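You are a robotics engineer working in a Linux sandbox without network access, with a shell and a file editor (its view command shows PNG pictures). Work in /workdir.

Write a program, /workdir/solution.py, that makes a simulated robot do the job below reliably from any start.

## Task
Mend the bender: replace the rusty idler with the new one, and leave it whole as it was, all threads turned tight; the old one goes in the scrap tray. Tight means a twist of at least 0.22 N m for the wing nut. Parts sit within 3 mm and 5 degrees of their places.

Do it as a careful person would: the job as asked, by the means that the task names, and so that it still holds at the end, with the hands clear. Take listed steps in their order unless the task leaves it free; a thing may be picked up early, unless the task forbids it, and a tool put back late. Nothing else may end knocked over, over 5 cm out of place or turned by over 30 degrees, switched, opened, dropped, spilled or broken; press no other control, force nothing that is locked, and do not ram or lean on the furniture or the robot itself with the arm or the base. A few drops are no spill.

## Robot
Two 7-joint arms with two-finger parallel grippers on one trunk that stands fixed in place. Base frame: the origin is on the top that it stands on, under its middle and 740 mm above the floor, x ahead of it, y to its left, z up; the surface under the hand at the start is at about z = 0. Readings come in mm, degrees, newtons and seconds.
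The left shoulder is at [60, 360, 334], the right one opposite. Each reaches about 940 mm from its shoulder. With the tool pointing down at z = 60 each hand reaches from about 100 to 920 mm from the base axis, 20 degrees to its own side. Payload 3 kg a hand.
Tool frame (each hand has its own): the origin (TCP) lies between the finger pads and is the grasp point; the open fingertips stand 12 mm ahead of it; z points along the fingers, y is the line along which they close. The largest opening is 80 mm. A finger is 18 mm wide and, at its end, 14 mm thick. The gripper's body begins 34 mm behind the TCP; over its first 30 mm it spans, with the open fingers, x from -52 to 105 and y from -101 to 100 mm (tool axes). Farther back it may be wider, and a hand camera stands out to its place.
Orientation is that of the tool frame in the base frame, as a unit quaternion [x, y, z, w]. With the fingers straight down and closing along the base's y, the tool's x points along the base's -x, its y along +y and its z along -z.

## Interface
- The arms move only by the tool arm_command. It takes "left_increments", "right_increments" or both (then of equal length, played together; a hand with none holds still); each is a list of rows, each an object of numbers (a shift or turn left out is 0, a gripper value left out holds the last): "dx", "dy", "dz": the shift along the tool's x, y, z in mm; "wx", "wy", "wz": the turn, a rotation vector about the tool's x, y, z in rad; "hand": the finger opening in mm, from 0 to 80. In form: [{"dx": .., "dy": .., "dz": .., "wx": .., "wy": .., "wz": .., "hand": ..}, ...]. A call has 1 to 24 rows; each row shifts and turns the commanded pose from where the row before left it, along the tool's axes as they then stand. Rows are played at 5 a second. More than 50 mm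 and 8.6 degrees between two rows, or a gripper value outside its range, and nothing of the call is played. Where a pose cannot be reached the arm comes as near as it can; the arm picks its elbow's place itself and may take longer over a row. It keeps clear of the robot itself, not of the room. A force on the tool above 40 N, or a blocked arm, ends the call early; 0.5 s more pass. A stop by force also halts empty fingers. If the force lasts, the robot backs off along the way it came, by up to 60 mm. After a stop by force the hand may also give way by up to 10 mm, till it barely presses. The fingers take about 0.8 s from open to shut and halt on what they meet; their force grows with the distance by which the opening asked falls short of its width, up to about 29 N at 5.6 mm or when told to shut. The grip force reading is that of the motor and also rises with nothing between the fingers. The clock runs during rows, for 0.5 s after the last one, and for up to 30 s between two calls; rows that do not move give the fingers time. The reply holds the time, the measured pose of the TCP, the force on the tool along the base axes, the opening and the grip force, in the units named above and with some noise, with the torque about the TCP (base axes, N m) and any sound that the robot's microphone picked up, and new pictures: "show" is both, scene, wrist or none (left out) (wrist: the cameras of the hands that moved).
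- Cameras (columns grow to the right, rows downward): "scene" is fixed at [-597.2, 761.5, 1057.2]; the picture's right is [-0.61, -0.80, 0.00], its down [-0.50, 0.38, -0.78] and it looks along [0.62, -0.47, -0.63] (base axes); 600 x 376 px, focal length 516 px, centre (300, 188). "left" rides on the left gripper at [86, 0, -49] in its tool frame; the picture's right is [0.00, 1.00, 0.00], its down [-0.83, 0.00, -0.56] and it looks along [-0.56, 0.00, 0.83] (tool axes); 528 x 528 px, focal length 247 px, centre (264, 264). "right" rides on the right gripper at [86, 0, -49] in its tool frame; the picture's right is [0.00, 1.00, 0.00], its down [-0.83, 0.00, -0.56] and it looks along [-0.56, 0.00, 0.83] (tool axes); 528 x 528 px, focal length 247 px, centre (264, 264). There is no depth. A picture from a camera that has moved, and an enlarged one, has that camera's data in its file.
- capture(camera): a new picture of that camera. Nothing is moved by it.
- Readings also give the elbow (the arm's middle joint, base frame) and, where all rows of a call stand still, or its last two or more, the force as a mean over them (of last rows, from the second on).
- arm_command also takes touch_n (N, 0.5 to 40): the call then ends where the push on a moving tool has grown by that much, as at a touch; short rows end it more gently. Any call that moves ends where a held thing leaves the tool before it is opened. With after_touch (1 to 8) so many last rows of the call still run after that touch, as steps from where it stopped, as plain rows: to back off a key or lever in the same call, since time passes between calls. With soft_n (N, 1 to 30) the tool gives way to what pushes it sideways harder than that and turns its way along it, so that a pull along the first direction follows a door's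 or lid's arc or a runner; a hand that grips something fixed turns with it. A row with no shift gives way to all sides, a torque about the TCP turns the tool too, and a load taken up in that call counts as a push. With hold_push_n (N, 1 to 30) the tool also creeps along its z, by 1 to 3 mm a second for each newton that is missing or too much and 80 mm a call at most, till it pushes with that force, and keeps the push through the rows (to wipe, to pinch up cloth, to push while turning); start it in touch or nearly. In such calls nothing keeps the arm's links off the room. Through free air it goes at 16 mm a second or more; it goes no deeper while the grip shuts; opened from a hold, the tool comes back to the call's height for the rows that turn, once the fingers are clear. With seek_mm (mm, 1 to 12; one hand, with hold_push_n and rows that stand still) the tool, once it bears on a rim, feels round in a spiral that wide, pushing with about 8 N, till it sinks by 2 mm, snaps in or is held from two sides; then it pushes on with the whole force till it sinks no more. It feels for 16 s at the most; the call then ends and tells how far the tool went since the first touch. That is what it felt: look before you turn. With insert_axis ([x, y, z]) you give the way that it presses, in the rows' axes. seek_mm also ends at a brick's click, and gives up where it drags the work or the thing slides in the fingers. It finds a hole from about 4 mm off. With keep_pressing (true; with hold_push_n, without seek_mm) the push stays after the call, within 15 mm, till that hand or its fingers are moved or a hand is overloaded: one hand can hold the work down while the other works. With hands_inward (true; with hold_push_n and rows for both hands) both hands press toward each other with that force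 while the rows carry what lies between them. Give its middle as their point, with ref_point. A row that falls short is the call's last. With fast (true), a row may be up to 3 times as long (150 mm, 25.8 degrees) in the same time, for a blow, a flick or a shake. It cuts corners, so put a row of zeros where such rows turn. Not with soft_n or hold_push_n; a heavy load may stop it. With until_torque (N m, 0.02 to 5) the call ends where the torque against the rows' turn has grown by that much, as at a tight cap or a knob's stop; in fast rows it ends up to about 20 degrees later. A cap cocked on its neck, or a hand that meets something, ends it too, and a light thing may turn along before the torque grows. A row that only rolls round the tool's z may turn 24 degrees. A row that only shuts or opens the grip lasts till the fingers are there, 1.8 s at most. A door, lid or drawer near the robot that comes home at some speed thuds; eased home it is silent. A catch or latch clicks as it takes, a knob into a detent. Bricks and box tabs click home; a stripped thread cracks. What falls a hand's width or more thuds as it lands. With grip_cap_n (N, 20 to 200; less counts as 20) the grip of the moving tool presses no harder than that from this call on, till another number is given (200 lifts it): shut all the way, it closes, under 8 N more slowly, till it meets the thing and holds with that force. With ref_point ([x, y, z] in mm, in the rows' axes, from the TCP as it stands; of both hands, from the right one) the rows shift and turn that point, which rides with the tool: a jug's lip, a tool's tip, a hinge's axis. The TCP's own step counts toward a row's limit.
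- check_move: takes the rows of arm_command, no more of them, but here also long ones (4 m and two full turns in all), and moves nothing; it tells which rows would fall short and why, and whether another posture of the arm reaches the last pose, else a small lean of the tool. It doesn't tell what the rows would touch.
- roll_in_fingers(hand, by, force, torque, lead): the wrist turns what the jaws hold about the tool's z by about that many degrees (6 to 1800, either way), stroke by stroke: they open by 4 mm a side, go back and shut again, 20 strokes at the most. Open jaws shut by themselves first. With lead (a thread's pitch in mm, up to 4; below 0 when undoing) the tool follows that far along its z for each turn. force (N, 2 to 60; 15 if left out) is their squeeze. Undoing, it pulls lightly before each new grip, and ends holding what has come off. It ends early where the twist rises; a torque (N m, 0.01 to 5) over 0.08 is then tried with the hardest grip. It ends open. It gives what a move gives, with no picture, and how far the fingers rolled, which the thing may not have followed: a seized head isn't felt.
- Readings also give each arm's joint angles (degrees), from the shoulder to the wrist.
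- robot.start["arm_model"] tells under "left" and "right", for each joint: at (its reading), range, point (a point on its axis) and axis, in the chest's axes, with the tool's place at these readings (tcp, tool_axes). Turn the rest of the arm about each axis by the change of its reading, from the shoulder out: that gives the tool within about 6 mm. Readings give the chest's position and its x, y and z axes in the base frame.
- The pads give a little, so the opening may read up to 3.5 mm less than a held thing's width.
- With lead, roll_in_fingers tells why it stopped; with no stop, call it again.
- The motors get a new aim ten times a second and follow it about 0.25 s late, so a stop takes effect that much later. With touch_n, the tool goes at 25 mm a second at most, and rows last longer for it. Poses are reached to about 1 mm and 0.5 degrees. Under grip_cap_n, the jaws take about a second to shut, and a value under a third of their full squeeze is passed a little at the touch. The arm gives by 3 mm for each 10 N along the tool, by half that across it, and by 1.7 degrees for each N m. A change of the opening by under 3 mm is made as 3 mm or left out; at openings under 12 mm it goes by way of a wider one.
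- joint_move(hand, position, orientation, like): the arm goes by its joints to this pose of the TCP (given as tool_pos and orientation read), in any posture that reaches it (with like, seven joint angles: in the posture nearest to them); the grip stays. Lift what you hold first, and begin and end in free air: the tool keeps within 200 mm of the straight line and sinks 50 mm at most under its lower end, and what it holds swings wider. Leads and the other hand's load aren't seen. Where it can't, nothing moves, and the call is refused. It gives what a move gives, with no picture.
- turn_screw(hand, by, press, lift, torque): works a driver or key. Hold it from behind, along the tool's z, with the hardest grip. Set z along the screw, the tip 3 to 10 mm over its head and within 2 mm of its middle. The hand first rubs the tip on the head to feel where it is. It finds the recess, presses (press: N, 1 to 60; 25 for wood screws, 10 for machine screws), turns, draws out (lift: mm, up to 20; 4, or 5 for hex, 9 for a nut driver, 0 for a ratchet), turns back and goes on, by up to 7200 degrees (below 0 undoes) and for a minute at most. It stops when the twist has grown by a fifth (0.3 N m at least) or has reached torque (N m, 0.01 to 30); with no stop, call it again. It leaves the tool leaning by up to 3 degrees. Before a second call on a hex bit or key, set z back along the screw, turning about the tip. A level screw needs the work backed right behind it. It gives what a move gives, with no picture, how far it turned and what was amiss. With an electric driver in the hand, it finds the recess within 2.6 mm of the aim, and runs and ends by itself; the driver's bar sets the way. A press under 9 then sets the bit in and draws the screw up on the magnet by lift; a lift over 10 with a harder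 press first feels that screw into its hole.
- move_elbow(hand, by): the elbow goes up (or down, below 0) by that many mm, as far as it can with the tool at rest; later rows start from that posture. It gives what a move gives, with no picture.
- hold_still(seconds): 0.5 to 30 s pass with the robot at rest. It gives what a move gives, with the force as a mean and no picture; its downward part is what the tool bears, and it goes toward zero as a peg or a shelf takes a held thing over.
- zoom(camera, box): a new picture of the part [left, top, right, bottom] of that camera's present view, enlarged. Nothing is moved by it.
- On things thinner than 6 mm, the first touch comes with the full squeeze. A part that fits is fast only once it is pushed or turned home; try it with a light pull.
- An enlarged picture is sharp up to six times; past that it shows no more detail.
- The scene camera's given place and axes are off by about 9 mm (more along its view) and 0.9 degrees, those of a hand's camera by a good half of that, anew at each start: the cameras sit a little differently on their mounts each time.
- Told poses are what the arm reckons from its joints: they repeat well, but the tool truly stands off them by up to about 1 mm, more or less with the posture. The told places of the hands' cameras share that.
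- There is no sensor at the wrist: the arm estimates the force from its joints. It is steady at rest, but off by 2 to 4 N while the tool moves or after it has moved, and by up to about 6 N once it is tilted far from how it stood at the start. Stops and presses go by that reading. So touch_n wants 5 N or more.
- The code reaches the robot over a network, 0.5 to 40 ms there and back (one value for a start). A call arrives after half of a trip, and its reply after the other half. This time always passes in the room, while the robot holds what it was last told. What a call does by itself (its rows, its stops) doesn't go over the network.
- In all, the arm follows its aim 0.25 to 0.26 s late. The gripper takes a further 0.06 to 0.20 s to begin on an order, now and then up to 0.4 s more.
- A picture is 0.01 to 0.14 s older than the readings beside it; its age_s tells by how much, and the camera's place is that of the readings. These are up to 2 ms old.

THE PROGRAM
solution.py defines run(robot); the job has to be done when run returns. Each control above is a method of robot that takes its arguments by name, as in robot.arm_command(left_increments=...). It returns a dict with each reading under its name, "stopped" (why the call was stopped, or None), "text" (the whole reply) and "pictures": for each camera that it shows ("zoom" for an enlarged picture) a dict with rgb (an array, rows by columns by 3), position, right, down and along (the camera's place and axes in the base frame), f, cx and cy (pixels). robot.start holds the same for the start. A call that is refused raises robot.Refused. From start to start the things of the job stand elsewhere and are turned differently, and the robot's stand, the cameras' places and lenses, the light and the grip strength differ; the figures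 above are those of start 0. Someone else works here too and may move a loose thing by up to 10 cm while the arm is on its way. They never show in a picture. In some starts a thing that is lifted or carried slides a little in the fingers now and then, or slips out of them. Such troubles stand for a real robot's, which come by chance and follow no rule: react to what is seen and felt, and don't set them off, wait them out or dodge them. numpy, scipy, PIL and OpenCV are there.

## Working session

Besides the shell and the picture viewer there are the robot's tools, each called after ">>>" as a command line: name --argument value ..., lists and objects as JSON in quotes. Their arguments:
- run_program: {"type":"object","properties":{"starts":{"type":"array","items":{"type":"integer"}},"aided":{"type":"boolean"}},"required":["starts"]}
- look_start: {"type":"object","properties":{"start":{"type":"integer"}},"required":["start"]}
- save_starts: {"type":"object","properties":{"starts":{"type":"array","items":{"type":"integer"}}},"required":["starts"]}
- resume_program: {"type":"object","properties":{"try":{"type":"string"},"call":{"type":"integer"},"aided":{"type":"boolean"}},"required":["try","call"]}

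Start 0 reads:
time: 0.0
left_tool_pos: [426.5, 518.9, 360.7]
left_orientation: [0.0, 1.0, 0.0, 0.0]
left_wrist_force: [0.0, 0.0, 0.0]
left_torque: [-0.01, 0.0, 0.0]
left_width: 80.0
left_gripper_force: 0.0
left_joint angles: [-23.4, -27.4, 0.0, 142.0, 0.0, 65.4, -23.5]
left_elbow: [-6.1, 331.0, 653.3]
right_tool_pos: [451.7, -360.1, 240.4]
right_orientation: [0.0, 1.0, 0.0, 0.0]
right_wrist_force: [0.0, 0.0, 0.0]
right_torque: [0.0, 0.0, 0.0]
right_width: 80.0
right_gripper_force: 0.1
right_joint angles: [-3.0, -19.4, 3.2, 154.1, 1.4, 45.3, -1.1]
right_elbow: [33.0, -354.0, 659.0]
chest position: [-0.1, -0.1, 334.0]
chest axes: [[1.0, 0.0, 0.0], [0.0, 1.0, 0.0], [0.0, 0.0, 1.0]]
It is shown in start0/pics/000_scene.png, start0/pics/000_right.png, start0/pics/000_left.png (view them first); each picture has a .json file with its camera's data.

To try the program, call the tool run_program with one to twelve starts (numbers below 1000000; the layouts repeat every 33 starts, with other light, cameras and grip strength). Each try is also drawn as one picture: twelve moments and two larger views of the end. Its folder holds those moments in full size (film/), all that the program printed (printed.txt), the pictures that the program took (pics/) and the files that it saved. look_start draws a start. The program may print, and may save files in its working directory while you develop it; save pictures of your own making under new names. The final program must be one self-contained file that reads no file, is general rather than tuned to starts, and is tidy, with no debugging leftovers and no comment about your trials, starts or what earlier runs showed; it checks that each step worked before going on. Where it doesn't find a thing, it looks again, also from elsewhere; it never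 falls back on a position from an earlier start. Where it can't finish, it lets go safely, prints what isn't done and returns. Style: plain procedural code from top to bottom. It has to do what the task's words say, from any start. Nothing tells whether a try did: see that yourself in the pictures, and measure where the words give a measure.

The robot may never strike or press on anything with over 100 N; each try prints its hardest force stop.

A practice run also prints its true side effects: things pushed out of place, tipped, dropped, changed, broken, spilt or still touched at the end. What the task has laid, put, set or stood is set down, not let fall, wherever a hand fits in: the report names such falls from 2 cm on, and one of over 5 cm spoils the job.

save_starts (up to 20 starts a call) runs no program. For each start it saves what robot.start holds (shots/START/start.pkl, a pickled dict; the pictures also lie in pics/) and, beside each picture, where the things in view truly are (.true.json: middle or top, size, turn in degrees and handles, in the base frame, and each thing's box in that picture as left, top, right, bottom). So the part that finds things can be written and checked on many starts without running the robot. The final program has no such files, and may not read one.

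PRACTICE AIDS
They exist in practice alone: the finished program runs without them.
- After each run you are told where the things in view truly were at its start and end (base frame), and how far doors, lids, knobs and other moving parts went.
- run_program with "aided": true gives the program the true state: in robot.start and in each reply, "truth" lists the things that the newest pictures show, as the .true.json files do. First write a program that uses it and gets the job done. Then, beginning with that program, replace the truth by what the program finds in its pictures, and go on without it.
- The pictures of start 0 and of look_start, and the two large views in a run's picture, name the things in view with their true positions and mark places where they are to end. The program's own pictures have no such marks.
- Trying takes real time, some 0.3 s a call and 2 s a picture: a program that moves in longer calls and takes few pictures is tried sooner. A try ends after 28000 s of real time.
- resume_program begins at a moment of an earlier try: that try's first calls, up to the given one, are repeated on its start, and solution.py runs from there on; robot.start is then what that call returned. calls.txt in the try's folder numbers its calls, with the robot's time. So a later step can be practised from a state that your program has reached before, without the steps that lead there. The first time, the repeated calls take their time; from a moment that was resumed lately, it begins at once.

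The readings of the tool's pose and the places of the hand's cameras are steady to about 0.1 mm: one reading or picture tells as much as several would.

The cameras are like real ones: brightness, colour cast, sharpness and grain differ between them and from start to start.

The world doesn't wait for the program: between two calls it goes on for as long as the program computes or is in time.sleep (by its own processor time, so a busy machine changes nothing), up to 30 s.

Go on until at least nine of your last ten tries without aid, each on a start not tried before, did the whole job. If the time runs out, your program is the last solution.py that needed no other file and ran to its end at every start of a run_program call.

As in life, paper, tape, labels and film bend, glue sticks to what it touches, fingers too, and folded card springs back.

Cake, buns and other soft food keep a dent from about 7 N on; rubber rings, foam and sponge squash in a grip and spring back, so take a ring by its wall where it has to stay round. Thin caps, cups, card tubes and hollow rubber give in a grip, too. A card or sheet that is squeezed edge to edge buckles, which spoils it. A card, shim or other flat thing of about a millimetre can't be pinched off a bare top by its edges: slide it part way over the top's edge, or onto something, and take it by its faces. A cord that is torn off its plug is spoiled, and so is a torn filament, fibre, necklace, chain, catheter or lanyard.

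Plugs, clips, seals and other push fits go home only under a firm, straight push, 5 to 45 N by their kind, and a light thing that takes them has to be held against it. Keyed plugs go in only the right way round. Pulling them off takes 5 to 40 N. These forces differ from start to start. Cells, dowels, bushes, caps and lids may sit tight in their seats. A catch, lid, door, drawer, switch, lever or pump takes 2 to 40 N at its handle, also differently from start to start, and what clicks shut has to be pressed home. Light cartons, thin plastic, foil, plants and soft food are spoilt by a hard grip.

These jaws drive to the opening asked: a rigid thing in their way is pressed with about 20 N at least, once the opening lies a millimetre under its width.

```bash
cd /workdir; ls -laR . | head -50; cat start0/pics/*.json; nproc; free -g; python3 -V; pip list 2>/dev/null | head -50
```

```text
.:
total 16
drwxr-xr-x  4 agent agent 4096 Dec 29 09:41 .
drwxr-xr-x 22 root  root  4096 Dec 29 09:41 ..
drwxr-xr-x  2 agent agent 4096 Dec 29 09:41 pics
drwxr-xr-x  3 agent agent 4096 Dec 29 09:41 start0

./pics:
total 8
drwxr-xr-x 2 agent agent 4096 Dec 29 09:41 .
drwxr-xr-x 4 agent agent 4096 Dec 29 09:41 ..

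./start0:
total 12
drwxr-xr-x 3 agent agent 4096 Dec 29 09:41 .
drwxr-xr-x 4 agent agent 4096 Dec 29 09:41 ..
drwxr-xr-x 2 agent agent 4096 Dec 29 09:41 pics

./start0/pics:
total 964
drwxr-xr-x 2 agent agent   4096 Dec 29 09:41 .
drwxr-xr-x 3 agent agent   4096 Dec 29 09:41 ..
-rw-r--r-- 1 agent agent    192 Jan  1  1970 000_left.json
-rw-r--r-- 1 agent agent 293491 Jan  1  1970 000_left.png
-rw-r--r-- 1 agent agent    191 Jan  1  1970 000_right.json
-rw-r--r-- 1 agent agent 301269 Jan  1  1970 000_right.png
-rw-r--r-- 1 agent agent    198 Jan  1  1970 000_scene.json
-rw-r--r-- 1 agent agent 366690 Jan  1  1970 000_scene.png
{"position": [340.4, 518.7, 410.2], "right": [-0.0009, 1.0, 0.0004], "down": [0.8274, 0.0004, 0.5617], "along": [0.5617, 0.0008, -0.8274], "f": 247.4, "cx": 264.0, "cy": 264.0, "age_s": 0.124}{"position": [365.9, -360.5, 289.9], "right": [-0.0017, 1.0, -0.0], "down": [0.8275, 0.0014, 0.5614], "along": [0.5614, 0.0008, -0.8275], "f": 247.4, "cx": 264.0, "cy": 264.0, "age_s": 0.106}{"position": [-597.2, 761.5, 1057.2], "right": [-0.6057, -0.7957, 0.0], "down": [-0.4982, 0.3793, -0.7797], "along": [0.6204, -0.4723, -0.6261], "f": 516.5, "cx": 300.0, "cy": 188.0, "age_s": 0.105}2
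               total        used        free      shared  buff/cache   available
Mem:               3           0           3           0           0           3
Swap:              0           0           0
Python 3.13.15
```

View /workdir/start0/pics/000_scene.png

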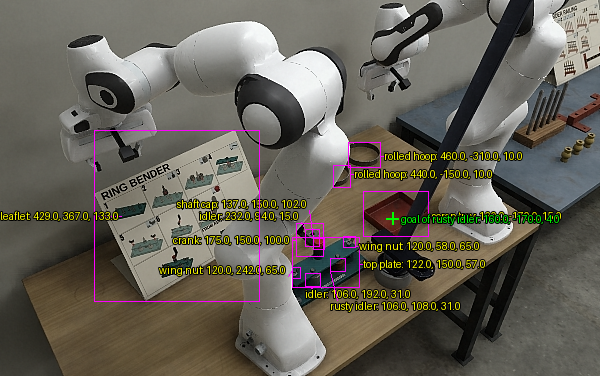

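View /workdir/start0/pics/000_right.png

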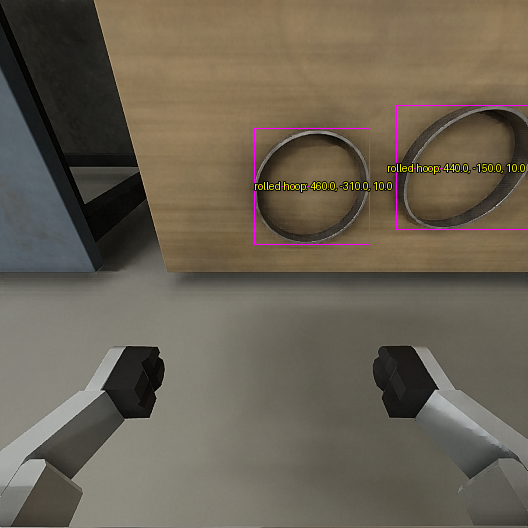

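View /workdir/start0/pics/000_left.png

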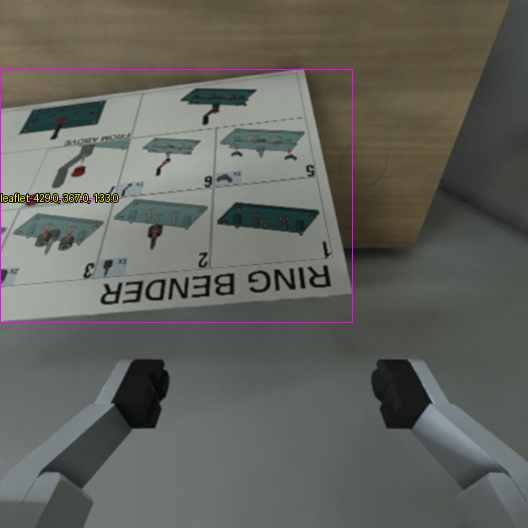

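>>> save_starts --starts '[0,1,2,3,4,5,6,7,8,9,10,11,12,13,14,15,16,17,18,19]'

```text
shots/0: start.pkl, pics/000_scene.true.json, pics/000_right.true.json, pics/000_left.true.json
shots/1: start.pkl, pics/000_scene.true.json, pics/000_right.true.json, pics/000_left.true.json
shots/2: start.pkl, pics/000_scene.true.json, pics/000_right.true.json, pics/000_left.true.json
shots/3: start.pkl, pics/000_scene.true.json, pics/000_right.true.json, pics/000_left.true.json
shots/4: start.pkl, pics/000_scene.true.json, pics/000_right.true.json, pics/000_left.true.json
shots/5: start.pkl, pics/000_scene.true.json, pics/000_right.true.json, pics/000_left.true.json
shots/6: start.pkl, pics/000_scene.true.json, pics/000_right.true.json, pics/000_left.true.json
shots/7: start.pkl, pics/000_scene.true.json, pics/000_right.true.json, pics/000_left.true.json
shots/8: start.pkl, pics/000_scene.true.json, pics/000_right.true.json, pics/000_left.true.json
shots/9: start.pkl, pics/000_scene.true.json, pics/000_right.true.json, pics/000_left.true.json
shots/10: start.pkl, pics/000_scene.true.json, pics/000_right.true.json, pics/000_left.true.json
shots/11: start.pkl, pics/000_scene.true.json, pics/000_right.true.json, pics/000_left.true.json
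shots/12: start.pkl, pics/000_scene.true.json, pics/000_right.true.json, pics/000_left.true.json
shots/13: start.pkl, pics/000_scene.true.json, pics/000_right.true.json, pics/000_left.true.json
shots/14: start.pkl, pics/000_scene.true.json, pics/000_right.true.json, pics/000_left.true.json
shots/15: start.pkl, pics/000_scene.true.json, pics/000_right.true.json, pics/000_left.true.json
shots/16: start.pkl, pics/000_scene.true.json, pics/000_right.true.json, pics/000_left.true.json
shots/17: start.pkl, pics/000_scene.true.json, pics/000_right.true.json, pics/000_left.true.json
shots/18: start.pkl, pics/000_scene.true.json, pics/000_right.true.json, pics/000_left.true.json
shots/19: start.pkl, pics/000_scene.true.json, pics/000_right.true.json, pics/000_left.true.json
```

>>> look_start --start 1

```text
time: 0.0
left_tool_pos: [410.5, 531.5, 354.9]
left_orientation: [0.0, 1.0, -0.001, 0.0]
left_wrist_force: [-0.4, 0.3, 0.1]
left_torque: [-0.02, -0.05, -0.01]
left_width: 79.9
left_gripper_force: 0.0
left_joint angles: [-29.1, -28.9, 2.7, 144.0, 1.5, 64.9, -27.4]
left_elbow: [-8.0, 317.1, 651.0]
right_tool_pos: [452.0, -359.4, 240.8]
right_orientation: [0.0, 1.0, 0.0, 0.0]
right_wrist_force: [0.0, 0.0, 0.0]
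right_torque: [0.0, 0.0, 0.01]
right_width: 79.9
right_gripper_force: 0.0
right_joint angles: [-2.2, -19.4, 2.3, 154.1, 1.1, 45.2, -0.8]
right_elbow: [33.1, -356.0, 658.9]
chest position: [-0.1, 0.2, 334.1]
chest axes: [[1.0, 0.0, 0.0], [0.0, 1.0, 0.0], [0.0, 0.0, 1.0]]
pictures: runs/002_start1/pics/000_scene.png, runs/002_start1/pics/000_right.png, runs/002_start1/pics/000_left.png
```

```bash
cd /workdir; cat shots/0/pics/000_scene.true.json; echo; python3 -c "
import pickle
d=pickle.load(open('shots/0/start.pkl','rb'))
for k,v in d.items():
    if k=='pictures':
        for c,p in v.items(): print(c,{a:(b if a!='rgb' else b.shape) for a,b in p.items()})
    else: print(k,v)
"; python3 -c "import cv2,scipy,numpy,PIL;print(cv2.__version__,scipy.__version__,numpy.__version__,PIL.__version__)"; python3 -c "import matplotlib"; python3 -c "import mujoco"; which gcc g++
```

```text
{"time_s": 0.0, "things": [{"name": "idler", "centre": [106.0, 192.0, 31.0], "size": [40.0, 40.0, 30.0], "yaw": -90.0, "tilt": 0, "foot_top_z": [16.0, 46.0], "box": [305, 273, 320, 286]}, {"name": "idler", "centre": [232.0, 94.0, 15.0], "size": [40.0, 40.0, 30.0], "yaw": -100.0, "tilt": 0, "foot_top_z": [0.0, 30.0], "box": [305, 229, 319, 246]}, {"name": "top plate", "centre": [122.0, 150.0, 57.0], "size": [216.0, 57.0, 20.0], "yaw": -90.0, "tilt": 0, "foot_top_z": [47.0, 67.0], "box": [292, 237, 359, 287]}, {"name": "crank", "centre": [175.0, 150.0, 100.0], "size": [102.0, 26.0, 68.0], "yaw": 0.0, "tilt": 2, "foot_top_z": [65.0, 136.0], "box": [296, 223, 323, 256]}, {"name": "wing nut", "centre": [120.0, 242.0, 65.0], "size": [40.0, 17.0, 24.0], "yaw": -90.0, "tilt": 0, "foot_top_z": [53.0, 77.0], "box": [292, 267, 300, 278]}, {"name": "wing nut", "centre": [120.0, 58.0, 65.0], "size": [40.0,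 17.0, 24.0], "yaw": -90.0, "tilt": 0, "foot_top_z": [53.0, 77.0], "box": [343, 236, 355, 247]}, {"name": "shaft cap", "centre": [137.0, 150.0, 102.0], "size": [26.0, 26.0, 19.0], "yaw": -90.0, "tilt": 1, "foot_top_z": [92.0, 111.0], "box": [313, 238, 324, 249]}, {"name": "rusty idler", "centre": [106.0, 108.0, 31.0], "size": [40.0, 40.0, 30.0], "yaw": -90.0, "tilt": 0, "foot_top_z": [16.0, 46.0], "box": [330, 258, 345, 271]}, {"name": "scrap tray", "top": [160.0, -170.0, 4.0], "size": [140.0, 100.0], "yaw": -90.0}, {"name": "rolled hoop", "centre": [460.0, -310.0, 10.0], "size": [122.0, 122.0, 20.0], "yaw": -90.0, "tilt": 0, "foot_top_z": [0.0, 20.0], "box": [348, 142, 380, 167]}, {"name": "rolled hoop", "centre": [440.0, -150.0, 10.0], "size": [122.0, 122.0, 20.0], "yaw": -90.0, "tilt": 0, "foot_top_z": [0.0, 20.0], "box": [333, 165, 350, 187]}, {"name": "leaflet", "centre": [429.0, 367.0, 133.0], "size": [420.0, 193.0, 265.0], "yaw": -84.0, "tilt": 0, "foot_top_z": [0.0, 265.0], "box": [94, 130, 259, 301]}, {"name": "scrap tray", "centre": [160.0, -170.0, 15.0], "size": [160.0, 120.0, 30.0], "yaw": -90.0, "tilt": 0, "foot_top_z": [0.0, 30.0], "box": [363, 191, 428, 236]}]}
stopped None
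text time: 0.0
left_tool_pos: [426.5, 518.9, 360.7]
left_orientation: [0.0, 1.0, 0.0, 0.0]
left_wrist_force: [0.0, 0.0, 0.0]
left_torque: [-0.01, 0.0, 0.0]
left_width: 80.0
left_gripper_force: 0.0
left_joint angles: [-23.4, -27.4, 0.0, 142.0, 0.0, 65.4, -23.5]
left_elbow: [-6.1, 331.0, 653.3]
right_tool_pos: [451.7, -360.1, 240.4]
right_orientation: [0.0, 1.0, 0.0, 0.0]
right_wrist_force: [0.0, 0.0, 0.0]
right_torque: [0.0, 0.0, 0.0]
right_width: 80.0
right_gripper_force: 0.1
right_joint angles: [-3.0, -19.4, 3.2, 154.1, 1.4, 45.3, -1.1]
right_elbow: [33.0, -354.0, 659.0]
chest position: [-0.1, -0.1, 334.0]
chest axes: [[1.0, 0.0, 0.0], [0.0, 1.0, 0.0], [0.0, 0.0, 1.0]]
time 0.0
left_tool_pos [426.5, 518.9, 360.7]
left_orientation [0.0, 1.0, 0.0, 0.0]
left_wrist_force [0.0, 0.0, 0.0]
left_torque [-0.01, 0.0, 0.0]
left_width 80.0
left_gripper_force 0.0
left_joint angles [-23.4, -27.4, 0.0, 142.0, 0.0, 65.4, -23.5]
left_elbow [-6.1, 331.0, 653.3]
right_tool_pos [451.7, -360.1, 240.4]
right_orientation [0.0, 1.0, 0.0, 0.0]
right_wrist_force [0.0, 0.0, 0.0]
right_torque [0.0, 0.0, 0.0]
right_width 80.0
right_gripper_force 0.1
right_joint angles [-3.0, -19.4, 3.2, 154.1, 1.4, 45.3, -1.1]
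right_elbow [33.0, -354.0, 659.0]
chest position [-0.1, -0.1, 334.0]
chest axes [[1.0, 0.0, 0.0], [0.0, 1.0, 0.0], [0.0, 0.0, 1.0]]
scene {'position': array([-597.2,  761.5, 1057.2]), 'right': array([-0.6057, -0.7957,  0.    ]), 'down': array([-0.4982,  0.3793, -0.7797]), 'along': array([ 0.6204, -0.4723, -0.6261]), 'f': 516.5, 'cx': 300.0, 'cy': 188.0, 'age_s': 0.105, 'rgb': (376, 600, 3)}
right {'position': array([ 365.9, -360.5,  289.9]), 'right': array([-0.0017,  1.    , -0.    ]), 'down': array([0.8275, 0.0014, 0.5614]), 'along': array([ 5.614e-01,  8.000e-04, -8.275e-01]), 'f': 247.4, 'cx': 264.0, 'cy': 264.0, 'age_s': 0.106, 'rgb': (528, 528, 3)}
left {'position': array([340.4, 518.7, 410.2]), 'right': array([-9.e-04,  1.e+00,  4.e-04]), 'down': array([8.274e-01, 4.000e-04, 5.617e-01]), 'along': array([ 5.617e-01,  8.000e-04, -8.274e-01]), 'f': 247.4, 'cx': 264.0, 'cy': 264.0, 'age_s': 0.124, 'rgb': (528, 528, 3)}
arm_model {'left': {'at': [-23.43, -27.37, -0.01, 141.98, 0.0, 65.41, -23.47], 'range': [[-164.0, 164.0], [-99.0, 99.0], [-164.0, 164.0], [6.0, 174.0], [-164.0, 164.0], [-33.0, 179.0], [-209.0, 119.0]], 'point': [[60.0, 360.0, 0.0], [60.0, 360.0, 0.0], [-73.3, 302.2, 280.7], [-6.1, 331.4, 318.6], [345.7, 483.9, 233.7], [345.7, 483.9, 233.7], [426.4, 518.9, 126.6]], 'axis': [[0.0, 0.0, -1.0], [-0.3977, 0.9175, 0.0], [0.4218, 0.1828, -0.8881], [-0.3978, 0.9175, -0.0001], [-0.8341, -0.3617, 0.4165], [-0.3978, 0.9175, -0.0001], [0.0003, 0.0002, 1.0]], 'slides': [False, False, False, False, False, False, False], 'tcp': [426.4, 518.9, 26.6], 'tool_axes': [[-1.0, 0.0004, 0.0003], [0.0004, 1.0, -0.0002], [-0.0003, -0.0002, -1.0]]}, 'right': {'at': [-3.02, -19.38, 3.16, 154.14, 1.42, 45.27, -1.07], 'range': [[-164.0, 164.0], [-99.0, 99.0], [-164.0, 164.0], [6.0,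 174.0], [-164.0, 164.0], [-33.0, 179.0], [-209.0, 119.0]], 'point': [[60.0, -360.0, 0.0], [60.0, -360.0, 0.0], [-44.7, -354.5, 298.1], [33.1, -354.0, 325.5], [363.8, -358.1, 113.6], [363.8, -358.1, 113.6], [451.7, -359.8, 6.5]], 'axis': [[0.0, 0.0, 1.0], [0.0527, 0.9986, 0.0], [-0.3314, 0.0175, 0.9433], [0.0007, 0.9998, -0.0183], [0.7098, -0.0134, -0.7043], [0.0182, 0.9998, -0.0006], [-0.0007, -0.0006, -1.0]], 'slides': [False, False, False, False, False, False, False], 'tcp': [451.6, -359.9, -93.5], 'tool_axes': [[-1.0, -0.0005, 0.0007], [-0.0005, 1.0, -0.0006], [-0.0007, -0.0006, -1.0]]}}
4.12.0 1.16.1 2.3.5 12.3.0Traceback (most recent call last):
  File "<string>", line 1, in <module>
    import matplotlib
ModuleNotFoundError: No module named 'matplotlib'
which: no gcc in (/usr/local/sbin:/usr/local/bin:/usr/sbin:/usr/bin:/sbin:/bin)
which: no g++ in (/usr/local/sbin:/usr/local/bin:/usr/sbin:/usr/bin:/sbin:/bin)
```

View /workdir/runs/002_start1/pics/000_scene.png

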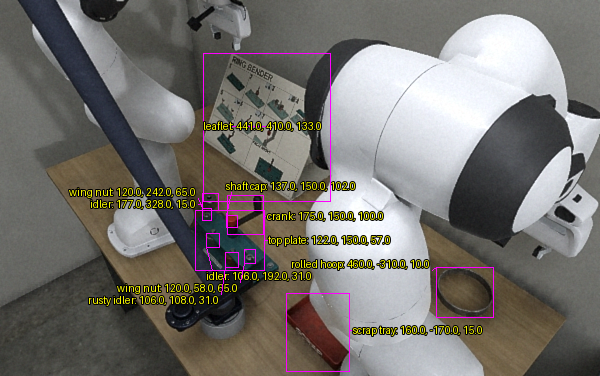

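```bash
cd /workdir; python3 -c "
import json,pickle
for s in range(20):
    T={}
    for c in ['scene','left','right']:
        for t in json.load(open(f'shots/{s}/pics/000_{c}.true.json'))['things']:
            T[(t['name'],tuple(t.get('centre',t.get('top'))))]=t
    d=pickle.load(open(f'shots/{s}/start.pkl','rb'))
    print('---',s,d['left_tool_pos'],d['right_tool_pos'],d['pictures']['scene']['position'],d['pictures']['scene']['f'],d['pictures']['left']['f'],d['pictures']['right']['f'],d['chest position'])
    print('; '.join(f\"{k[0]} {[int(v) for v in k[1]]} {t['yaw']:.0f}\" for k,t in sorted(T.items())))
"
python3 -c "
from PIL import Image
W=Image.new('RGB',(1800,376*4))
for s in range(12):
    W.paste(Image.open(f'shots/{s}/pics/000_scene.png'),((s%3)*600,(s//3)*376))
W.save('/tmp/m.png')"
```

```text
--- 0 [426.5, 518.9, 360.7] [451.7, -360.1, 240.4] [-597.2  761.5 1057.2] 516.5 247.4 247.4 [-0.1, -0.1, 334.0]
crank [175, 150, 100] 0; idler [106, 192, 31] -90; idler [232, 94, 15] -100; leaflet [429, 367, 133] -84; rolled hoop [440, -150, 10] -90; rolled hoop [460, -310, 10] -90; rusty idler [106, 108, 31] -90; scrap tray [160, -170, 4] -90; scrap tray [160, -170, 15] -90; shaft cap [137, 150, 102] -90; top plate [122, 150, 57] -90; wing nut [120, 58, 65] -90; wing nut [120, 242, 65] -90
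--- 1 [410.5, 531.5, 354.9] [452.0, -359.4, 240.8] [-235.9 -522.6  857.5] 441.5 247.4 247.4 [-0.1, 0.2, 334.1]
crank [175, 150, 100] 0; idler [106, 192, 31] -90; idler [177, 328, 15] -70; leaflet [441, 410, 133] -87; rolled hoop [440, -150, 10] -90; rolled hoop [460, -310, 10] -90; rusty idler [106, 108, 31] -90; scrap tray [160, -170, 15] -90; shaft cap [137, 150, 102] -90; top plate [122, 150, 57] -90; wing nut [120, 58, 65] -90; wing nut [120, 242, 65] -90
--- 2 [452.8, 387.4, 367.6] [563.7, -46.0, 361.5] [-100.5    8.   874.9] 244.1 247.4 247.4 [0.1, -0.0, 334.0]
crank [225, 100, 100] 0; idler [156, 142, 31] -90; idler [218, 300, 15] -11; leaflet [389, 169, 133] -90; rolled hoop [490, -200, 10] -90; rusty idler [156, 58, 31] -90; scrap tray [210, -220, 4] -90; shaft cap [187, 100, 102] -90; top plate [172, 100, 57] -90; wing nut [170, 8, 65] -90; wing nut [170, 192, 65] -90
--- 3 [442.2, 505.3, 330.5] [452.0, -359.6, 330.4] [-368.9  731.8  717.4] 494.7 247.4 247.4 [0.1, -0.1, 334.1]
crank [175, 150, 100] 0; idler [106, 192, 31] -90; idler [206, 415, 15] 90; leaflet [422, 374, 133] -88; rolled hoop [440, -150, 10] -90; rolled hoop [460, -310, 10] -90; rusty idler [106, 108, 31] -90; scrap tray [160, -170, 4] -90; shaft cap [137, 150, 102] -90; top plate [122, 150, 57] -90; wing nut [120, 58, 65] -90
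--- 4 [489.8, 324.0, 337.8] [472.5, -109.2, 351.6] [-209.5 -333.2  862.2] 388.8 247.4 247.4 [-0.0, -0.2, 334.1]
crank [225, 100, 100] 0; idler [156, 142, 31] -90; idler [324, 62, 15] 89; leaflet [462, 358, 133] -88; rolled hoop [490, -200, 10] -90; rolled hoop [510, -360, 10] -90; rusty idler [156, 58, 31] -90; scrap tray [210, -220, 4] -90; scrap tray [210, -220, 15] -90; shaft cap [187, 100, 102] -90; top plate [171, 100, 57] -90; wing nut [170, 8, 65] -90; wing nut [170, 192, 65] -90
--- 5 [315.5, 462.7, 329.4] [452.4, -360.8, 328.8] [-319.2 -438.9  898.2] 471.4 247.4 247.4 [0.1, -0.0, 334.0]
crank [175, 150, 100] 0; idler [106, 192, 31] -90; idler [235, 164, 15] -132; leaflet [409, 412, 133] -93; rolled hoop [440, -150, 10] -90; rolled hoop [460, -310, 10] -90; rusty idler [106, 108, 31] -90; scrap tray [160, -170, 4] -90; shaft cap [137, 150, 102] -90; top plate [122, 150, 57] -90; wing nut [120, 58, 65] -90; wing nut [120, 242, 65] -90
--- 6 [579.0, 331.9, 299.6] [482.3, -52.8, 353.0] [-395.5 -505.6  549. ] 516.5 247.4 247.4 [0.1, 0.1, 333.7]
crank [225, 100, 100] 0; idler [156, 142, 31] -90; idler [283, 94, 15] 53; leaflet [473, 189, 133] -95; rolled hoop [490, -200, 10] -90; rusty idler [156, 58, 31] -90; scrap tray [210, -220, 4] -90; shaft cap [187, 100, 102] -90; top plate [172, 100, 57] -90; wing nut [170, 8, 65] -90; wing nut [170, 192, 65] -90
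--- 7 [435.3, 457.8, 386.7] [451.3, -360.0, 240.0] [-276.3 -484.2  856.3] 417.8 247.4 247.4 [-0.0, -0.1, 334.1]
crank [175, 150, 100] 0; idler [106, 192, 31] -90; idler [235, 101, 15] 97; leaflet [401, 337, 133] -95; rolled hoop [440, -150, 10] -90; rolled hoop [460, -310, 10] -90; rusty idler [106, 108, 31] -90; scrap tray [160, -170, 4] -90; scrap tray [160, -170, 15] -90; shaft cap [137, 150, 102] -90; top plate [122, 150, 57] -90; wing nut [120, 58, 65] -90; wing nut [120, 242, 65] -90
--- 8 [444.9, 472.5, 312.5] [451.8, -359.8, 312.6] [-642.8 -599.3 1000.6] 516.5 247.4 247.4 [-0.1, 0.1, 334.0]
crank [175, 150, 100] 0; idler [17, 150, 15] -119; idler [106, 192, 31] -90; leaflet [400, 269, 133] -106; rolled hoop [440, -150, 10] -90; rolled hoop [460, -310, 10] -90; scrap tray [160, -170, 4] -90; shaft cap [137, 150, 102] -90; top plate [122, 150, 57] -90; wing nut [120, 58, 65] -90; wing nut [120, 242, 65] -90
--- 9 [389.9, 503.1, 386.1] [451.9, -359.2, 240.5] [-91.    9.9 882.5] 308.3 247.4 247.4 [-0.1, 0.1, 333.9]
crank [175, 150, 100] 0; idler [106, 192, 31] -90; leaflet [403, 225, 133] -77; rolled hoop [440, -150, 10] -90; rolled hoop [460, -310, 10] -90; rusty idler [106, 108, 31] -90; scrap tray [160, -170, 4] -90; scrap tray [160, -170, 15] -90; shaft cap [137, 150, 102] -90; top plate [122, 150, 57] -90; wing nut [120, 58, 65] -90; wing nut [120, 242, 65] -90
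--- 10 [352.8, 536.9, 284.6] [452.1, -360.2, 284.7] [-295.3 -687.9  592.7] 496.1 247.4 247.4 [-0.0, 0.0, 334.0]
crank [175, 150, 100] 0; idler [106, 192, 31] -90; idler [262, 65, 15] 33; leaflet [379, 405, 133] -77; rolled hoop [440, -150, 10] -90; rolled hoop [460, -310, 10] -90; scrap tray [160, -170, 15] -90; shaft cap [137, 150, 102] -90; top plate [122, 150, 57] -90; wing nut [120, 58, 65] -90; wing nut [120, 242, 65] -90
--- 11 [541.7, 397.3, 296.1] [573.3, -360.2, 296.1] [-98.8   7.  876. ] 250.7 247.4 247.4 [-0.1, -0.1, 334.1]
crank [225, 100, 100] 0; idler [156, 142, 31] -90; idler [181, 350, 15] -37; leaflet [445, 361, 133] -88; rolled hoop [490, -200, 10] -90; rolled hoop [510, -360, 10] -90; rusty idler [156, 58, 31] -90; scrap tray [210, -220, 4] -90; shaft cap [187, 100, 102] -90; top plate [172, 100, 57] -90; wing nut [170, 8, 65] -90; wing nut [170, 192, 65] -90
--- 12 [360.4, 543.6, 290.1] [452.3, -360.4, 289.9] [-104.6   -8.3  872.2] 260.3 247.4 247.4 [-0.0, 0.1, 333.8]
crank [175, 150, 100] 0; idler [29, 167, 15] 19; idler [106, 192, 31] -90; leaflet [332, 469, 133] -109; rolled hoop [440, -150, 10] -90; rolled hoop [460, -310, 10] -90; rusty idler [106, 108, 31] -90; scrap tray [160, -170, 4] -90; scrap tray [160, -170, 15] -90; shaft cap [137, 150, 102] -90; top plate [122, 150, 57] -90; wing nut [120, 58, 65] -90; wing nut [120, 242, 65] -90
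--- 13 [358.0, 519.9, 311.3] [452.2, -360.5, 311.4] [-278.7 -403.5  934.8] 446.5 247.4 247.4 [0.1, 0.1, 333.9]
crank [175, 150, 100] 0; idler [106, 192, 31] -90; idler [186, 327, 15] -51; leaflet [403, 227, 133] -92; rolled hoop [440, -150, 10] -90; rolled hoop [460, -310, 10] -90; rusty idler [106, 108, 31] -90; scrap tray [160, -170, 4] -90; shaft cap [137, 150, 102] -90; top plate [122, 150, 57] -90; wing nut [120, 58, 65] -90; wing nut [120, 242, 65] -90
--- 14 [444.0, 504.3, 322.3] [451.8, -359.7, 321.8] [-316.7 -573.4  760.6] 480.6 247.4 247.4 [-0.3, 0.0, 334.1]
crank [175, 150, 100] 0; idler [106, 192, 31] -90; idler [280, 366, 15] 130; leaflet [448, 343, 133] -93; rolled hoop [440, -150, 10] -90; rolled hoop [460, -310, 10] -90; rusty idler [106, 108, 31] -90; scrap tray [160, -170, 4] -90; shaft cap [137, 150, 102] -90; top plate [122, 150, 57] -90; wing nut [120, 58, 65] -90; wing nut [120, 242, 65] -90
--- 15 [411.3, 494.9, 387.1] [451.6, -360.1, 240.5] [-521.9  784.4 1088.7] 516.5 247.4 247.4 [-0.1, 0.1, 333.7]
crank [175, 150, 100] 0; idler [106, 192, 31] -90; idler [166, 401, 15] -87; leaflet [408, 394, 133] -81; rolled hoop [440, -150, 10] -90; rolled hoop [460, -310, 10] -90; rusty idler [106, 108, 31] -90; scrap tray [160, -170, 4] -90; scrap tray [160, -170, 15] -90; shaft cap [137, 150, 102] -90; top plate [122, 150, 57] -90; wing nut [120, 58, 65] -90; wing nut [120, 242, 65] -90
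--- 16 [444.0, 504.5, 383.7] [451.8, -360.2, 240.7] [-95.7  25.2 881.9] 311.9 247.4 247.4 [-0.3, 0.0, 334.1]
crank [175, 150, 100] 0; idler [106, 192, 31] -90; leaflet [385, 409, 133] -85; rolled hoop [440, -150, 10] -90; rolled hoop [460, -310, 10] -90; rusty idler [106, 108, 31] -90; scrap tray [160, -170, 4] -90; scrap tray [160, -170, 15] -90; shaft cap [137, 150, 102] -90; top plate [122, 150, 57] -90; wing nut [120, 58, 65] -90; wing nut [120, 242, 65] -90
--- 17 [564.4, 90.7, 329.9] [573.4, -360.1, 330.9] [-1102.9 -1289.2  1355.7] 516.5 247.4 247.4 [0.0, 0.1, 334.0]
crank [225, 0, 100] 0; idler [102, 223, 15] -9; idler [156, 42, 31] -90; leaflet [458, 242, 133] -105; rolled hoop [490, -300, 10] -90; rolled hoop [510, -460, 10] -90; rusty idler [156, -42, 31] -90; scrap tray [210, -320, 4] -90; shaft cap [187, 0, 102] -90; top plate [172, 0, 57] -90
--- 18 [381.2, 494.6, 350.5] [452.3, -359.7, 351.0] [-331.6 -334.8  959.1] 454.8 247.4 247.4 [0.0, 0.0, 334.0]
crank [175, 150, 100] 0; idler [250, 215, 15] 37; leaflet [434, 380, 133] -99; rolled hoop [440, -150, 10] -90; rolled hoop [460, -310, 10] -90; rusty idler [106, 108, 31] -90; scrap tray [160, -170, 4] -90; shaft cap [137, 150, 102] -90; top plate [122, 150, 57] -90; wing nut [120, 58, 65] -90
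--- 19 [465.1, 484.4, 304.6] [451.6, -359.7, 304.0] [-429.4 -511.5  710.3] 500.9 247.4 247.4 [0.1, 0.0, 334.0]
crank [175, 150, 100] 0; idler [106, 192, 31] -90; idler [267, 105, 15] 111; leaflet [434, 252, 133] -89; rolled hoop [440, -150, 10] -90; rolled hoop [460, -310, 10] -90; rusty idler [106, 108, 31] -90; scrap tray [160, -170, 4] -90; shaft cap [137, 150, 102] -90; top plate [122, 150, 57] -90; wing nut [120, 58, 65] -90; wing nut [120, 242, 65] -90
```

View /tmp/m.png

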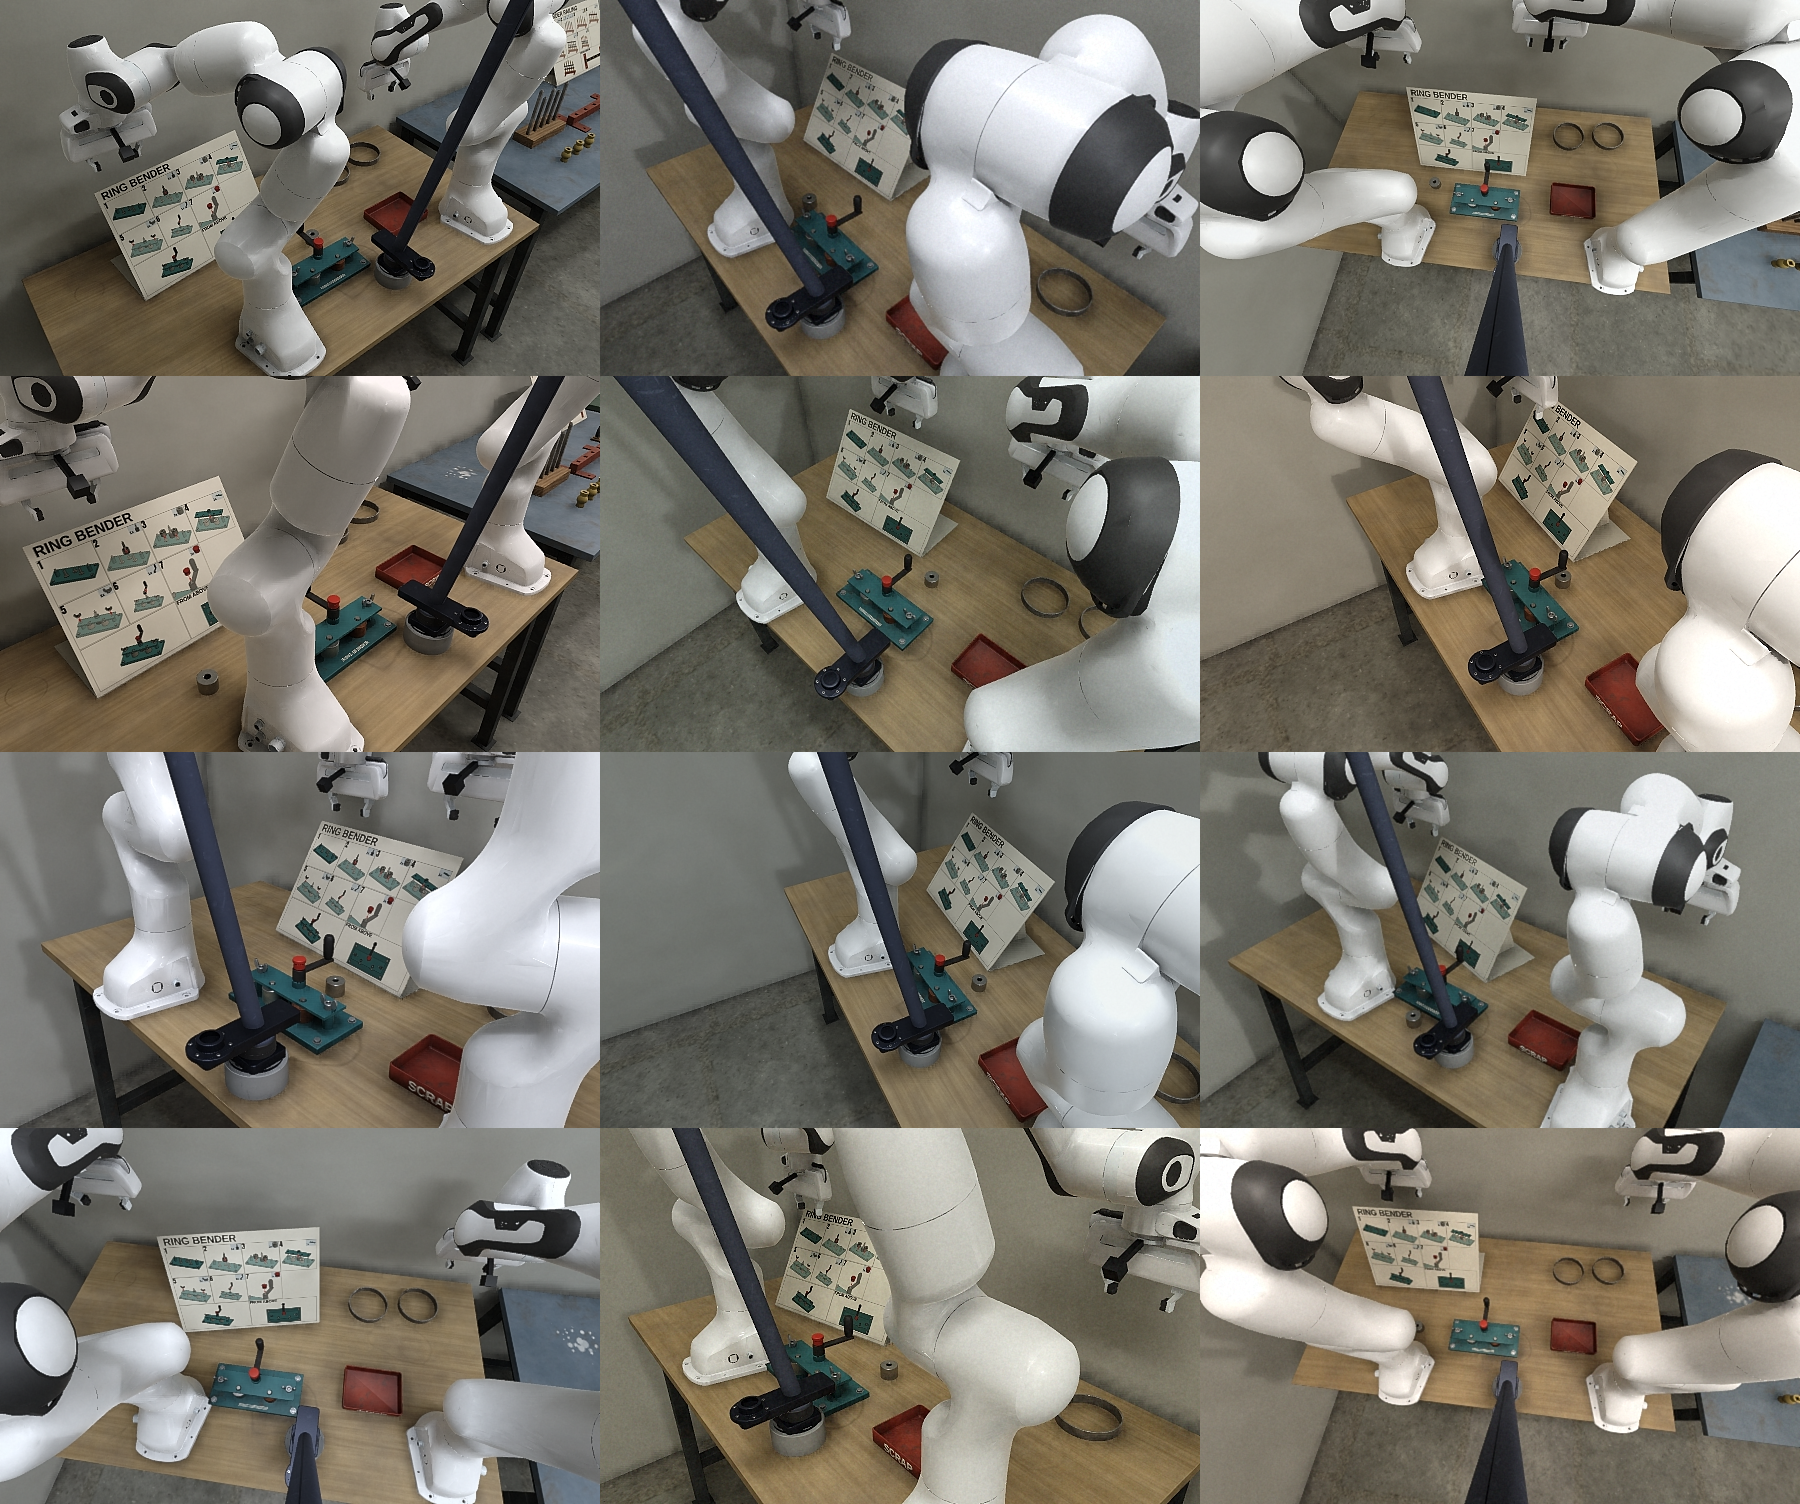

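>>> save_starts --starts '[20,21,22,23,24,25,26,27,28,29,30,31,32,33,34,35]'

```text
shots/20: start.pkl, pics/000_scene.true.json, pics/000_right.true.json, pics/000_left.true.json
shots/21: start.pkl, pics/000_scene.true.json, pics/000_right.true.json, pics/000_left.true.json
shots/22: start.pkl, pics/000_scene.true.json, pics/000_right.true.json, pics/000_left.true.json
shots/23: start.pkl, pics/000_scene.true.json, pics/000_right.true.json, pics/000_left.true.json
shots/24: start.pkl, pics/000_scene.true.json, pics/000_right.true.json, pics/000_left.true.json
shots/25: start.pkl, pics/000_scene.true.json, pics/000_right.true.json, pics/000_left.true.json
shots/26: start.pkl, pics/000_scene.true.json, pics/000_right.true.json, pics/000_left.true.json
shots/27: start.pkl, pics/000_scene.true.json, pics/000_right.true.json, pics/000_left.true.json
shots/28: start.pkl, pics/000_scene.true.json, pics/000_right.true.json, pics/000_left.true.json
shots/29: start.pkl, pics/000_scene.true.json, pics/000_right.true.json, pics/000_left.true.json
shots/30: start.pkl, pics/000_scene.true.json, pics/000_right.true.json, pics/000_left.true.json
shots/31: start.pkl, pics/000_scene.true.json, pics/000_right.true.json, pics/000_left.true.json
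shots/32: start.pkl, pics/000_scene.true.json, pics/000_right.true.json, pics/000_left.true.json
shots/33: start.pkl, pics/000_scene.true.json, pics/000_right.true.json, pics/000_left.true.json
shots/34: start.pkl, pics/000_scene.true.json, pics/000_right.true.json, pics/000_left.true.json
shots/35: start.pkl, pics/000_scene.true.json, pics/000_right.true.json, pics/000_left.true.json
```

```bash
cd /workdir; cat > solution.py <<'E'
import numpy as np
def run(robot):
    p=robot.start['pictures']['scene']
    def px(P):
        d=np.array(P)-p['position']
        return p['cx']+p['f']*d@p['right']/(d@p['along']), p['cy']+p['f']*d@p['down']/(d@p['along'])
    print([m for m in dir(robot) if not m.startswith('_')])
    for box in ([20,100,140,175],[90,100,210,175],[20,150,140,225],[90,150,210,225],[20,200,140,275],[90,200,210,275],[70,230,170,290],[300,200,400,300]):
        r=robot.zoom(camera='scene',box=box)
        print(r['text'])
E
python3 -c "
import json,pickle
for s in range(20,36):
    T={}
    for c in ['scene','left','right']:
        for t in json.load(open(f'shots/{s}/pics/000_{c}.true.json'))['things']:
            T[(t['name'],tuple(t.get('centre',t.get('top'))))]=t
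    d=pickle.load(open(f'shots/{s}/start.pkl','rb'))
    print('---',s,d['left_tool_pos'],d['right_tool_pos'],d['pictures']['scene']['position'],d['pictures']['scene']['f'])
    print('; '.join(f\"{k[0]} {[int(v) for v in k[1]]} {t['yaw']:.0f}\" for k,t in sorted(T.items()) if k[0] in ('idler','leaflet','rusty idler','top plate','crank')))
"
```

```text
--- 20 [555.1, 74.1, 329.8] [573.0, -359.8, 329.6] [-653.7 -486.1 1002.1] 516.5
crank [225, 0, 100] 0; idler [76, 181, 15] -148; idler [156, 42, 31] -90; leaflet [425, 280, 133] -111; rusty idler [156, -42, 31] -90; top plate [172, 0, 57] -90
--- 21 [427.5, 318.6, 338.1] [551.7, -95.3, 335.6] [-203.3 -292.9  874. ] 406.2
crank [225, 100, 100] 0; idler [156, 142, 31] -90; idler [301, 240, 15] 29; leaflet [475, 349, 133] -96; rusty idler [156, 58, 31] -90; top plate [172, 100, 57] -90
--- 22 [432.5, 514.2, 346.7] [451.7, -359.9, 346.1] [-91.2   6.3 881.8] 276.3
crank [175, 150, 100] 0; idler [0, 214, 15] -154; idler [106, 192, 31] -90; leaflet [347, 470, 133] -100; rusty idler [106, 108, 31] -90; top plate [122, 150, 57] -90
--- 23 [527.8, 97.4, 355.6] [573.2, -360.8, 240.9] [ -51.2  -65.6 1080.4] 516.5
crank [225, 0, 100] 0; idler [63, 205, 15] 94; idler [156, 42, 31] -90; leaflet [459, 292, 133] -74; rusty idler [156, -42, 31] -90; top plate [172, 0, 57] -90
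--- 24 [552.0, 95.8, 299.9] [572.9, -360.0, 299.4] [-132.3 -489.2  909.5] 405.1
crank [225, 0, 100] 0; idler [41, 141, 15] 170; idler [156, 42, 31] -90; leaflet [423, 274, 133] -82; rusty idler [156, -42, 31] -90; top plate [172, 0, 57] -90
--- 25 [452.1, 527.8, 342.4] [452.1, -360.0, 342.3] [-664.2  791.9 1004.3] 516.5
crank [175, 150, 100] 0; idler [106, 192, 31] -90; idler [231, 393, 15] 151; leaflet [434, 399, 133] -87; rusty idler [106, 108, 31] -90; top plate [122, 150, 57] -90
--- 26 [465.5, 301.2, 381.9] [495.4, -140.0, 323.7] [ -83.8  144.2 1038. ] 516.5
crank [225, 100, 100] 0; idler [156, 142, 31] -90; idler [250, 323, 15] -102; leaflet [487, 302, 133] -93; rusty idler [156, 58, 31] -90; top plate [171, 100, 57] -90
--- 27 [317.7, 474.7, 291.6] [452.0, -360.2, 291.9] [-286.7 -457.8  887.2] 478.4
crank [175, 150, 100] 0; idler [106, 192, 31] -90; idler [277, 107, 15] -96; leaflet [465, 381, 133] -89; rusty idler [106, 108, 31] -90; top plate [122, 150, 57] -90
--- 28 [437.2, 509.8, 367.6] [451.9, -359.9, 240.4] [-310.4 -622.6  682.9] 482.8
crank [175, 150, 100] 0; idler [10, 149, 15] -163; idler [106, 192, 31] -90; leaflet [429, 397, 133] -86; rusty idler [106, 108, 31] -90; top plate [122, 150, 57] -90
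--- 29 [558.1, 48.2, 333.8] [573.1, -360.1, 333.1] [-101.1    2.   874.2] 302.5
crank [225, 0, 100] 0; idler [98, 229, 15] 32; idler [156, 42, 31] -90; leaflet [494, 139, 133] -93; rusty idler [156, -42, 31] -90; top plate [172, 0, 57] -90
--- 30 [508.7, 333.7, 330.1] [537.1, -143.8, 286.7] [ -15.6  -86.9 1061. ] 437.0
crank [225, 100, 100] 0; idler [71, 230, 15] 171; idler [156, 142, 31] -90; leaflet [448, 388, 133] -73; rusty idler [156, 58, 31] -90; top plate [172, 100, 57] -90
--- 31 [485.3, 4.0, 370.0] [572.9, -360.2, 241.6] [-101.2   -5.3  874.2] 266.1
crank [225, 0, 100] 0; idler [125, 211, 15] 105; idler [156, 42, 31] -90; leaflet [414, 116, 133] -84; rusty idler [156, -42, 31] -90; top plate [172, 0, 57] -90
--- 32 [439.5, 507.9, 361.0] [451.5, -359.8, 240.3] [-155.8 -148.9 1094.5] 353.5
crank [175, 150, 100] 0; idler [106, 192, 31] -90; idler [274, 216, 15] -8; leaflet [441, 386, 133] -89; rusty idler [106, 108, 31] -90; top plate [122, 150, 57] -90
--- 33 [417.2, 446.2, 384.2] [451.7, -359.9, 240.6] [-193.4 -408.8  958.9] 400.5
crank [175, 150, 100] 0; idler [106, 192, 31] -90; idler [232, 94, 15] -100; leaflet [429, 367, 133] -84; rusty idler [106, 108, 31] -90; top plate [122, 150, 57] -90
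--- 34 [422.3, 466.6, 386.5] [451.6, -360.2, 240.5] [-565.1  962.9  911.6] 516.5
crank [175, 150, 100] 0; idler [106, 192, 31] -90; idler [177, 328, 15] -70; leaflet [441, 410, 133] -87; rusty idler [106, 108, 31] -90; top plate [122, 150, 57] -90
--- 35 [493.0, 283.5, 368.8] [467.9, -127.9, 376.0] [-301.9 -647.7  448.4] 516.5
crank [225, 100, 100] 0; idler [156, 142, 31] -90; idler [218, 300, 15] -11; leaflet [389, 169, 133] -90; rusty idler [156, 58, 31] -90; top plate [172, 100, 57] -90
```

```bash
cd /workdir; cat > solution.py <<'E'
import numpy as np
def run(robot):
    print([m for m in dir(robot) if not m.startswith('_')])
    for box in ([20,95,130,175],[120,95,230,175],[30,150,140,230],[130,140,240,220],[50,200,160,280],[100,230,210,310],[290,190,410,310]):
        r=robot.zoom(camera='scene',box=box)
        print(r['text'], r['pictures']['zoom']['rgb'].shape)
E
```

```text
(no output)
```

>>> run_program --starts '[3]' --aided true

```text
start 3: the program ran to its end; ended at 0 s after 7 calls; force stops 0; side effects: none; picture: runs/004_start3/film.png
truly, at the start (base frame, mm): idler middle [106.0, 192.0, 31.0], turned -90.0 degrees; idler middle [206.0, 415.0, 15.0], turned 90.0 degrees; top plate middle [122.0, 150.0, 57.0], turned -90.0 degrees; crank middle [175.0, 150.0, 100.0], turned 0.0 degrees; wing nut middle [120.0, 58.0, 65.0], turned -90.0 degrees; shaft cap middle [137.0, 150.0, 102.0], turned -90.0 degrees; rusty idler middle [106.0, 108.0, 31.0], turned -90.0 degrees; scrap tray top [160.0, -170.0, 4.0], turned -90.0 degrees; leaflet middle [422.0, 374.0, 133.0], turned -88.0 degrees; rolled hoop middle [460.0, -310.0, 10.0], turned -90.0 degrees; rolled hoop middle [440.0, -150.0, 10.0], turned -90.0 degrees
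truly, at the end (base frame, mm): idler middle [106.0, 192.0, 31.0], turned -90.0 degrees; idler middle [206.0, 415.0, 15.0], turned 90.0 degrees; top plate middle [122.0, 150.0, 57.0], turned -90.0 degrees; crank middle [175.0, 150.0, 100.0], turned 0.0 degrees; wing nut middle [120.0, 58.0, 65.0], turned -90.0 degrees; shaft cap middle [137.0, 150.0, 102.0], turned -90.0 degrees; rusty idler middle [106.0, 108.0, 31.0], turned -90.0 degrees; scrap tray top [160.0, -170.0, 4.0], turned -90.0 degrees; leaflet middle [422.0, 374.0, 133.0], turned -88.0 degrees; rolled hoop middle [460.0, -310.0, 10.0], turned -90.0 degrees; rolled hoop middle [440.0, -150.0, 10.0], turned -90.0 degrees
['Refused', 'start']
4.70 times; it has an f, cx and cy of its own (376, 600, 3)
4.70 times; it has an f, cx and cy of its own (376, 600, 3)
4.70 times; it has an f, cx and cy of its own (376, 600, 3)
4.70 times; it has an f, cx and cy of its own (376, 600, 3)
4.70 times; it has an f, cx and cy of its own (376, 600, 3)
4.70 times; it has an f, cx and cy of its own (376, 600, 3)
3.13 times; it has an f, cx and cy of its own (376, 600, 3)
```

```bash
cd /workdir; ls runs/004_start3 runs/004_start3/pics; cat > mont.py <<'E'
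import sys
from PIL import Image
def mont(files,out,cols=3,scale=1):
    ims=[Image.open(f).convert('RGB') for f in files]
    if scale!=1: ims=[i.resize((int(i.width*scale),int(i.height*scale)),Image.LANCZOS) for i in ims]
    w=max(i.width for i in ims);h=max(i.height for i in ims)
    rows=(len(ims)+cols-1)//cols
    W=Image.new('RGB',(w*min(cols,len(ims)),h*rows))
    for k,i in enumerate(ims): W.paste(i,((k%cols)*w,(k//cols)*h))
    W.save(out)
if __name__=='__main__':
    mont(sys.argv[3:],'/tmp/m.png',int(sys.argv[1]),float(sys.argv[2]))
E
python3 mont.py 3 1 runs/004_start3/pics/*zoom*.png
```

```text
runs/004_start3:
calls.txt
film
film.png
pics
printed.txt
solution.py

runs/004_start3/pics:
000_left.json
000_left.png
000_right.json
000_right.png
000_scene.json
000_scene.png
001_zoom.json
001_zoom.png
002_zoom.json
002_zoom.png
003_zoom.json
003_zoom.png
004_zoom.json
004_zoom.png
005_zoom.json
005_zoom.png
006_zoom.json
006_zoom.png
007_zoom.json
007_zoom.png
```

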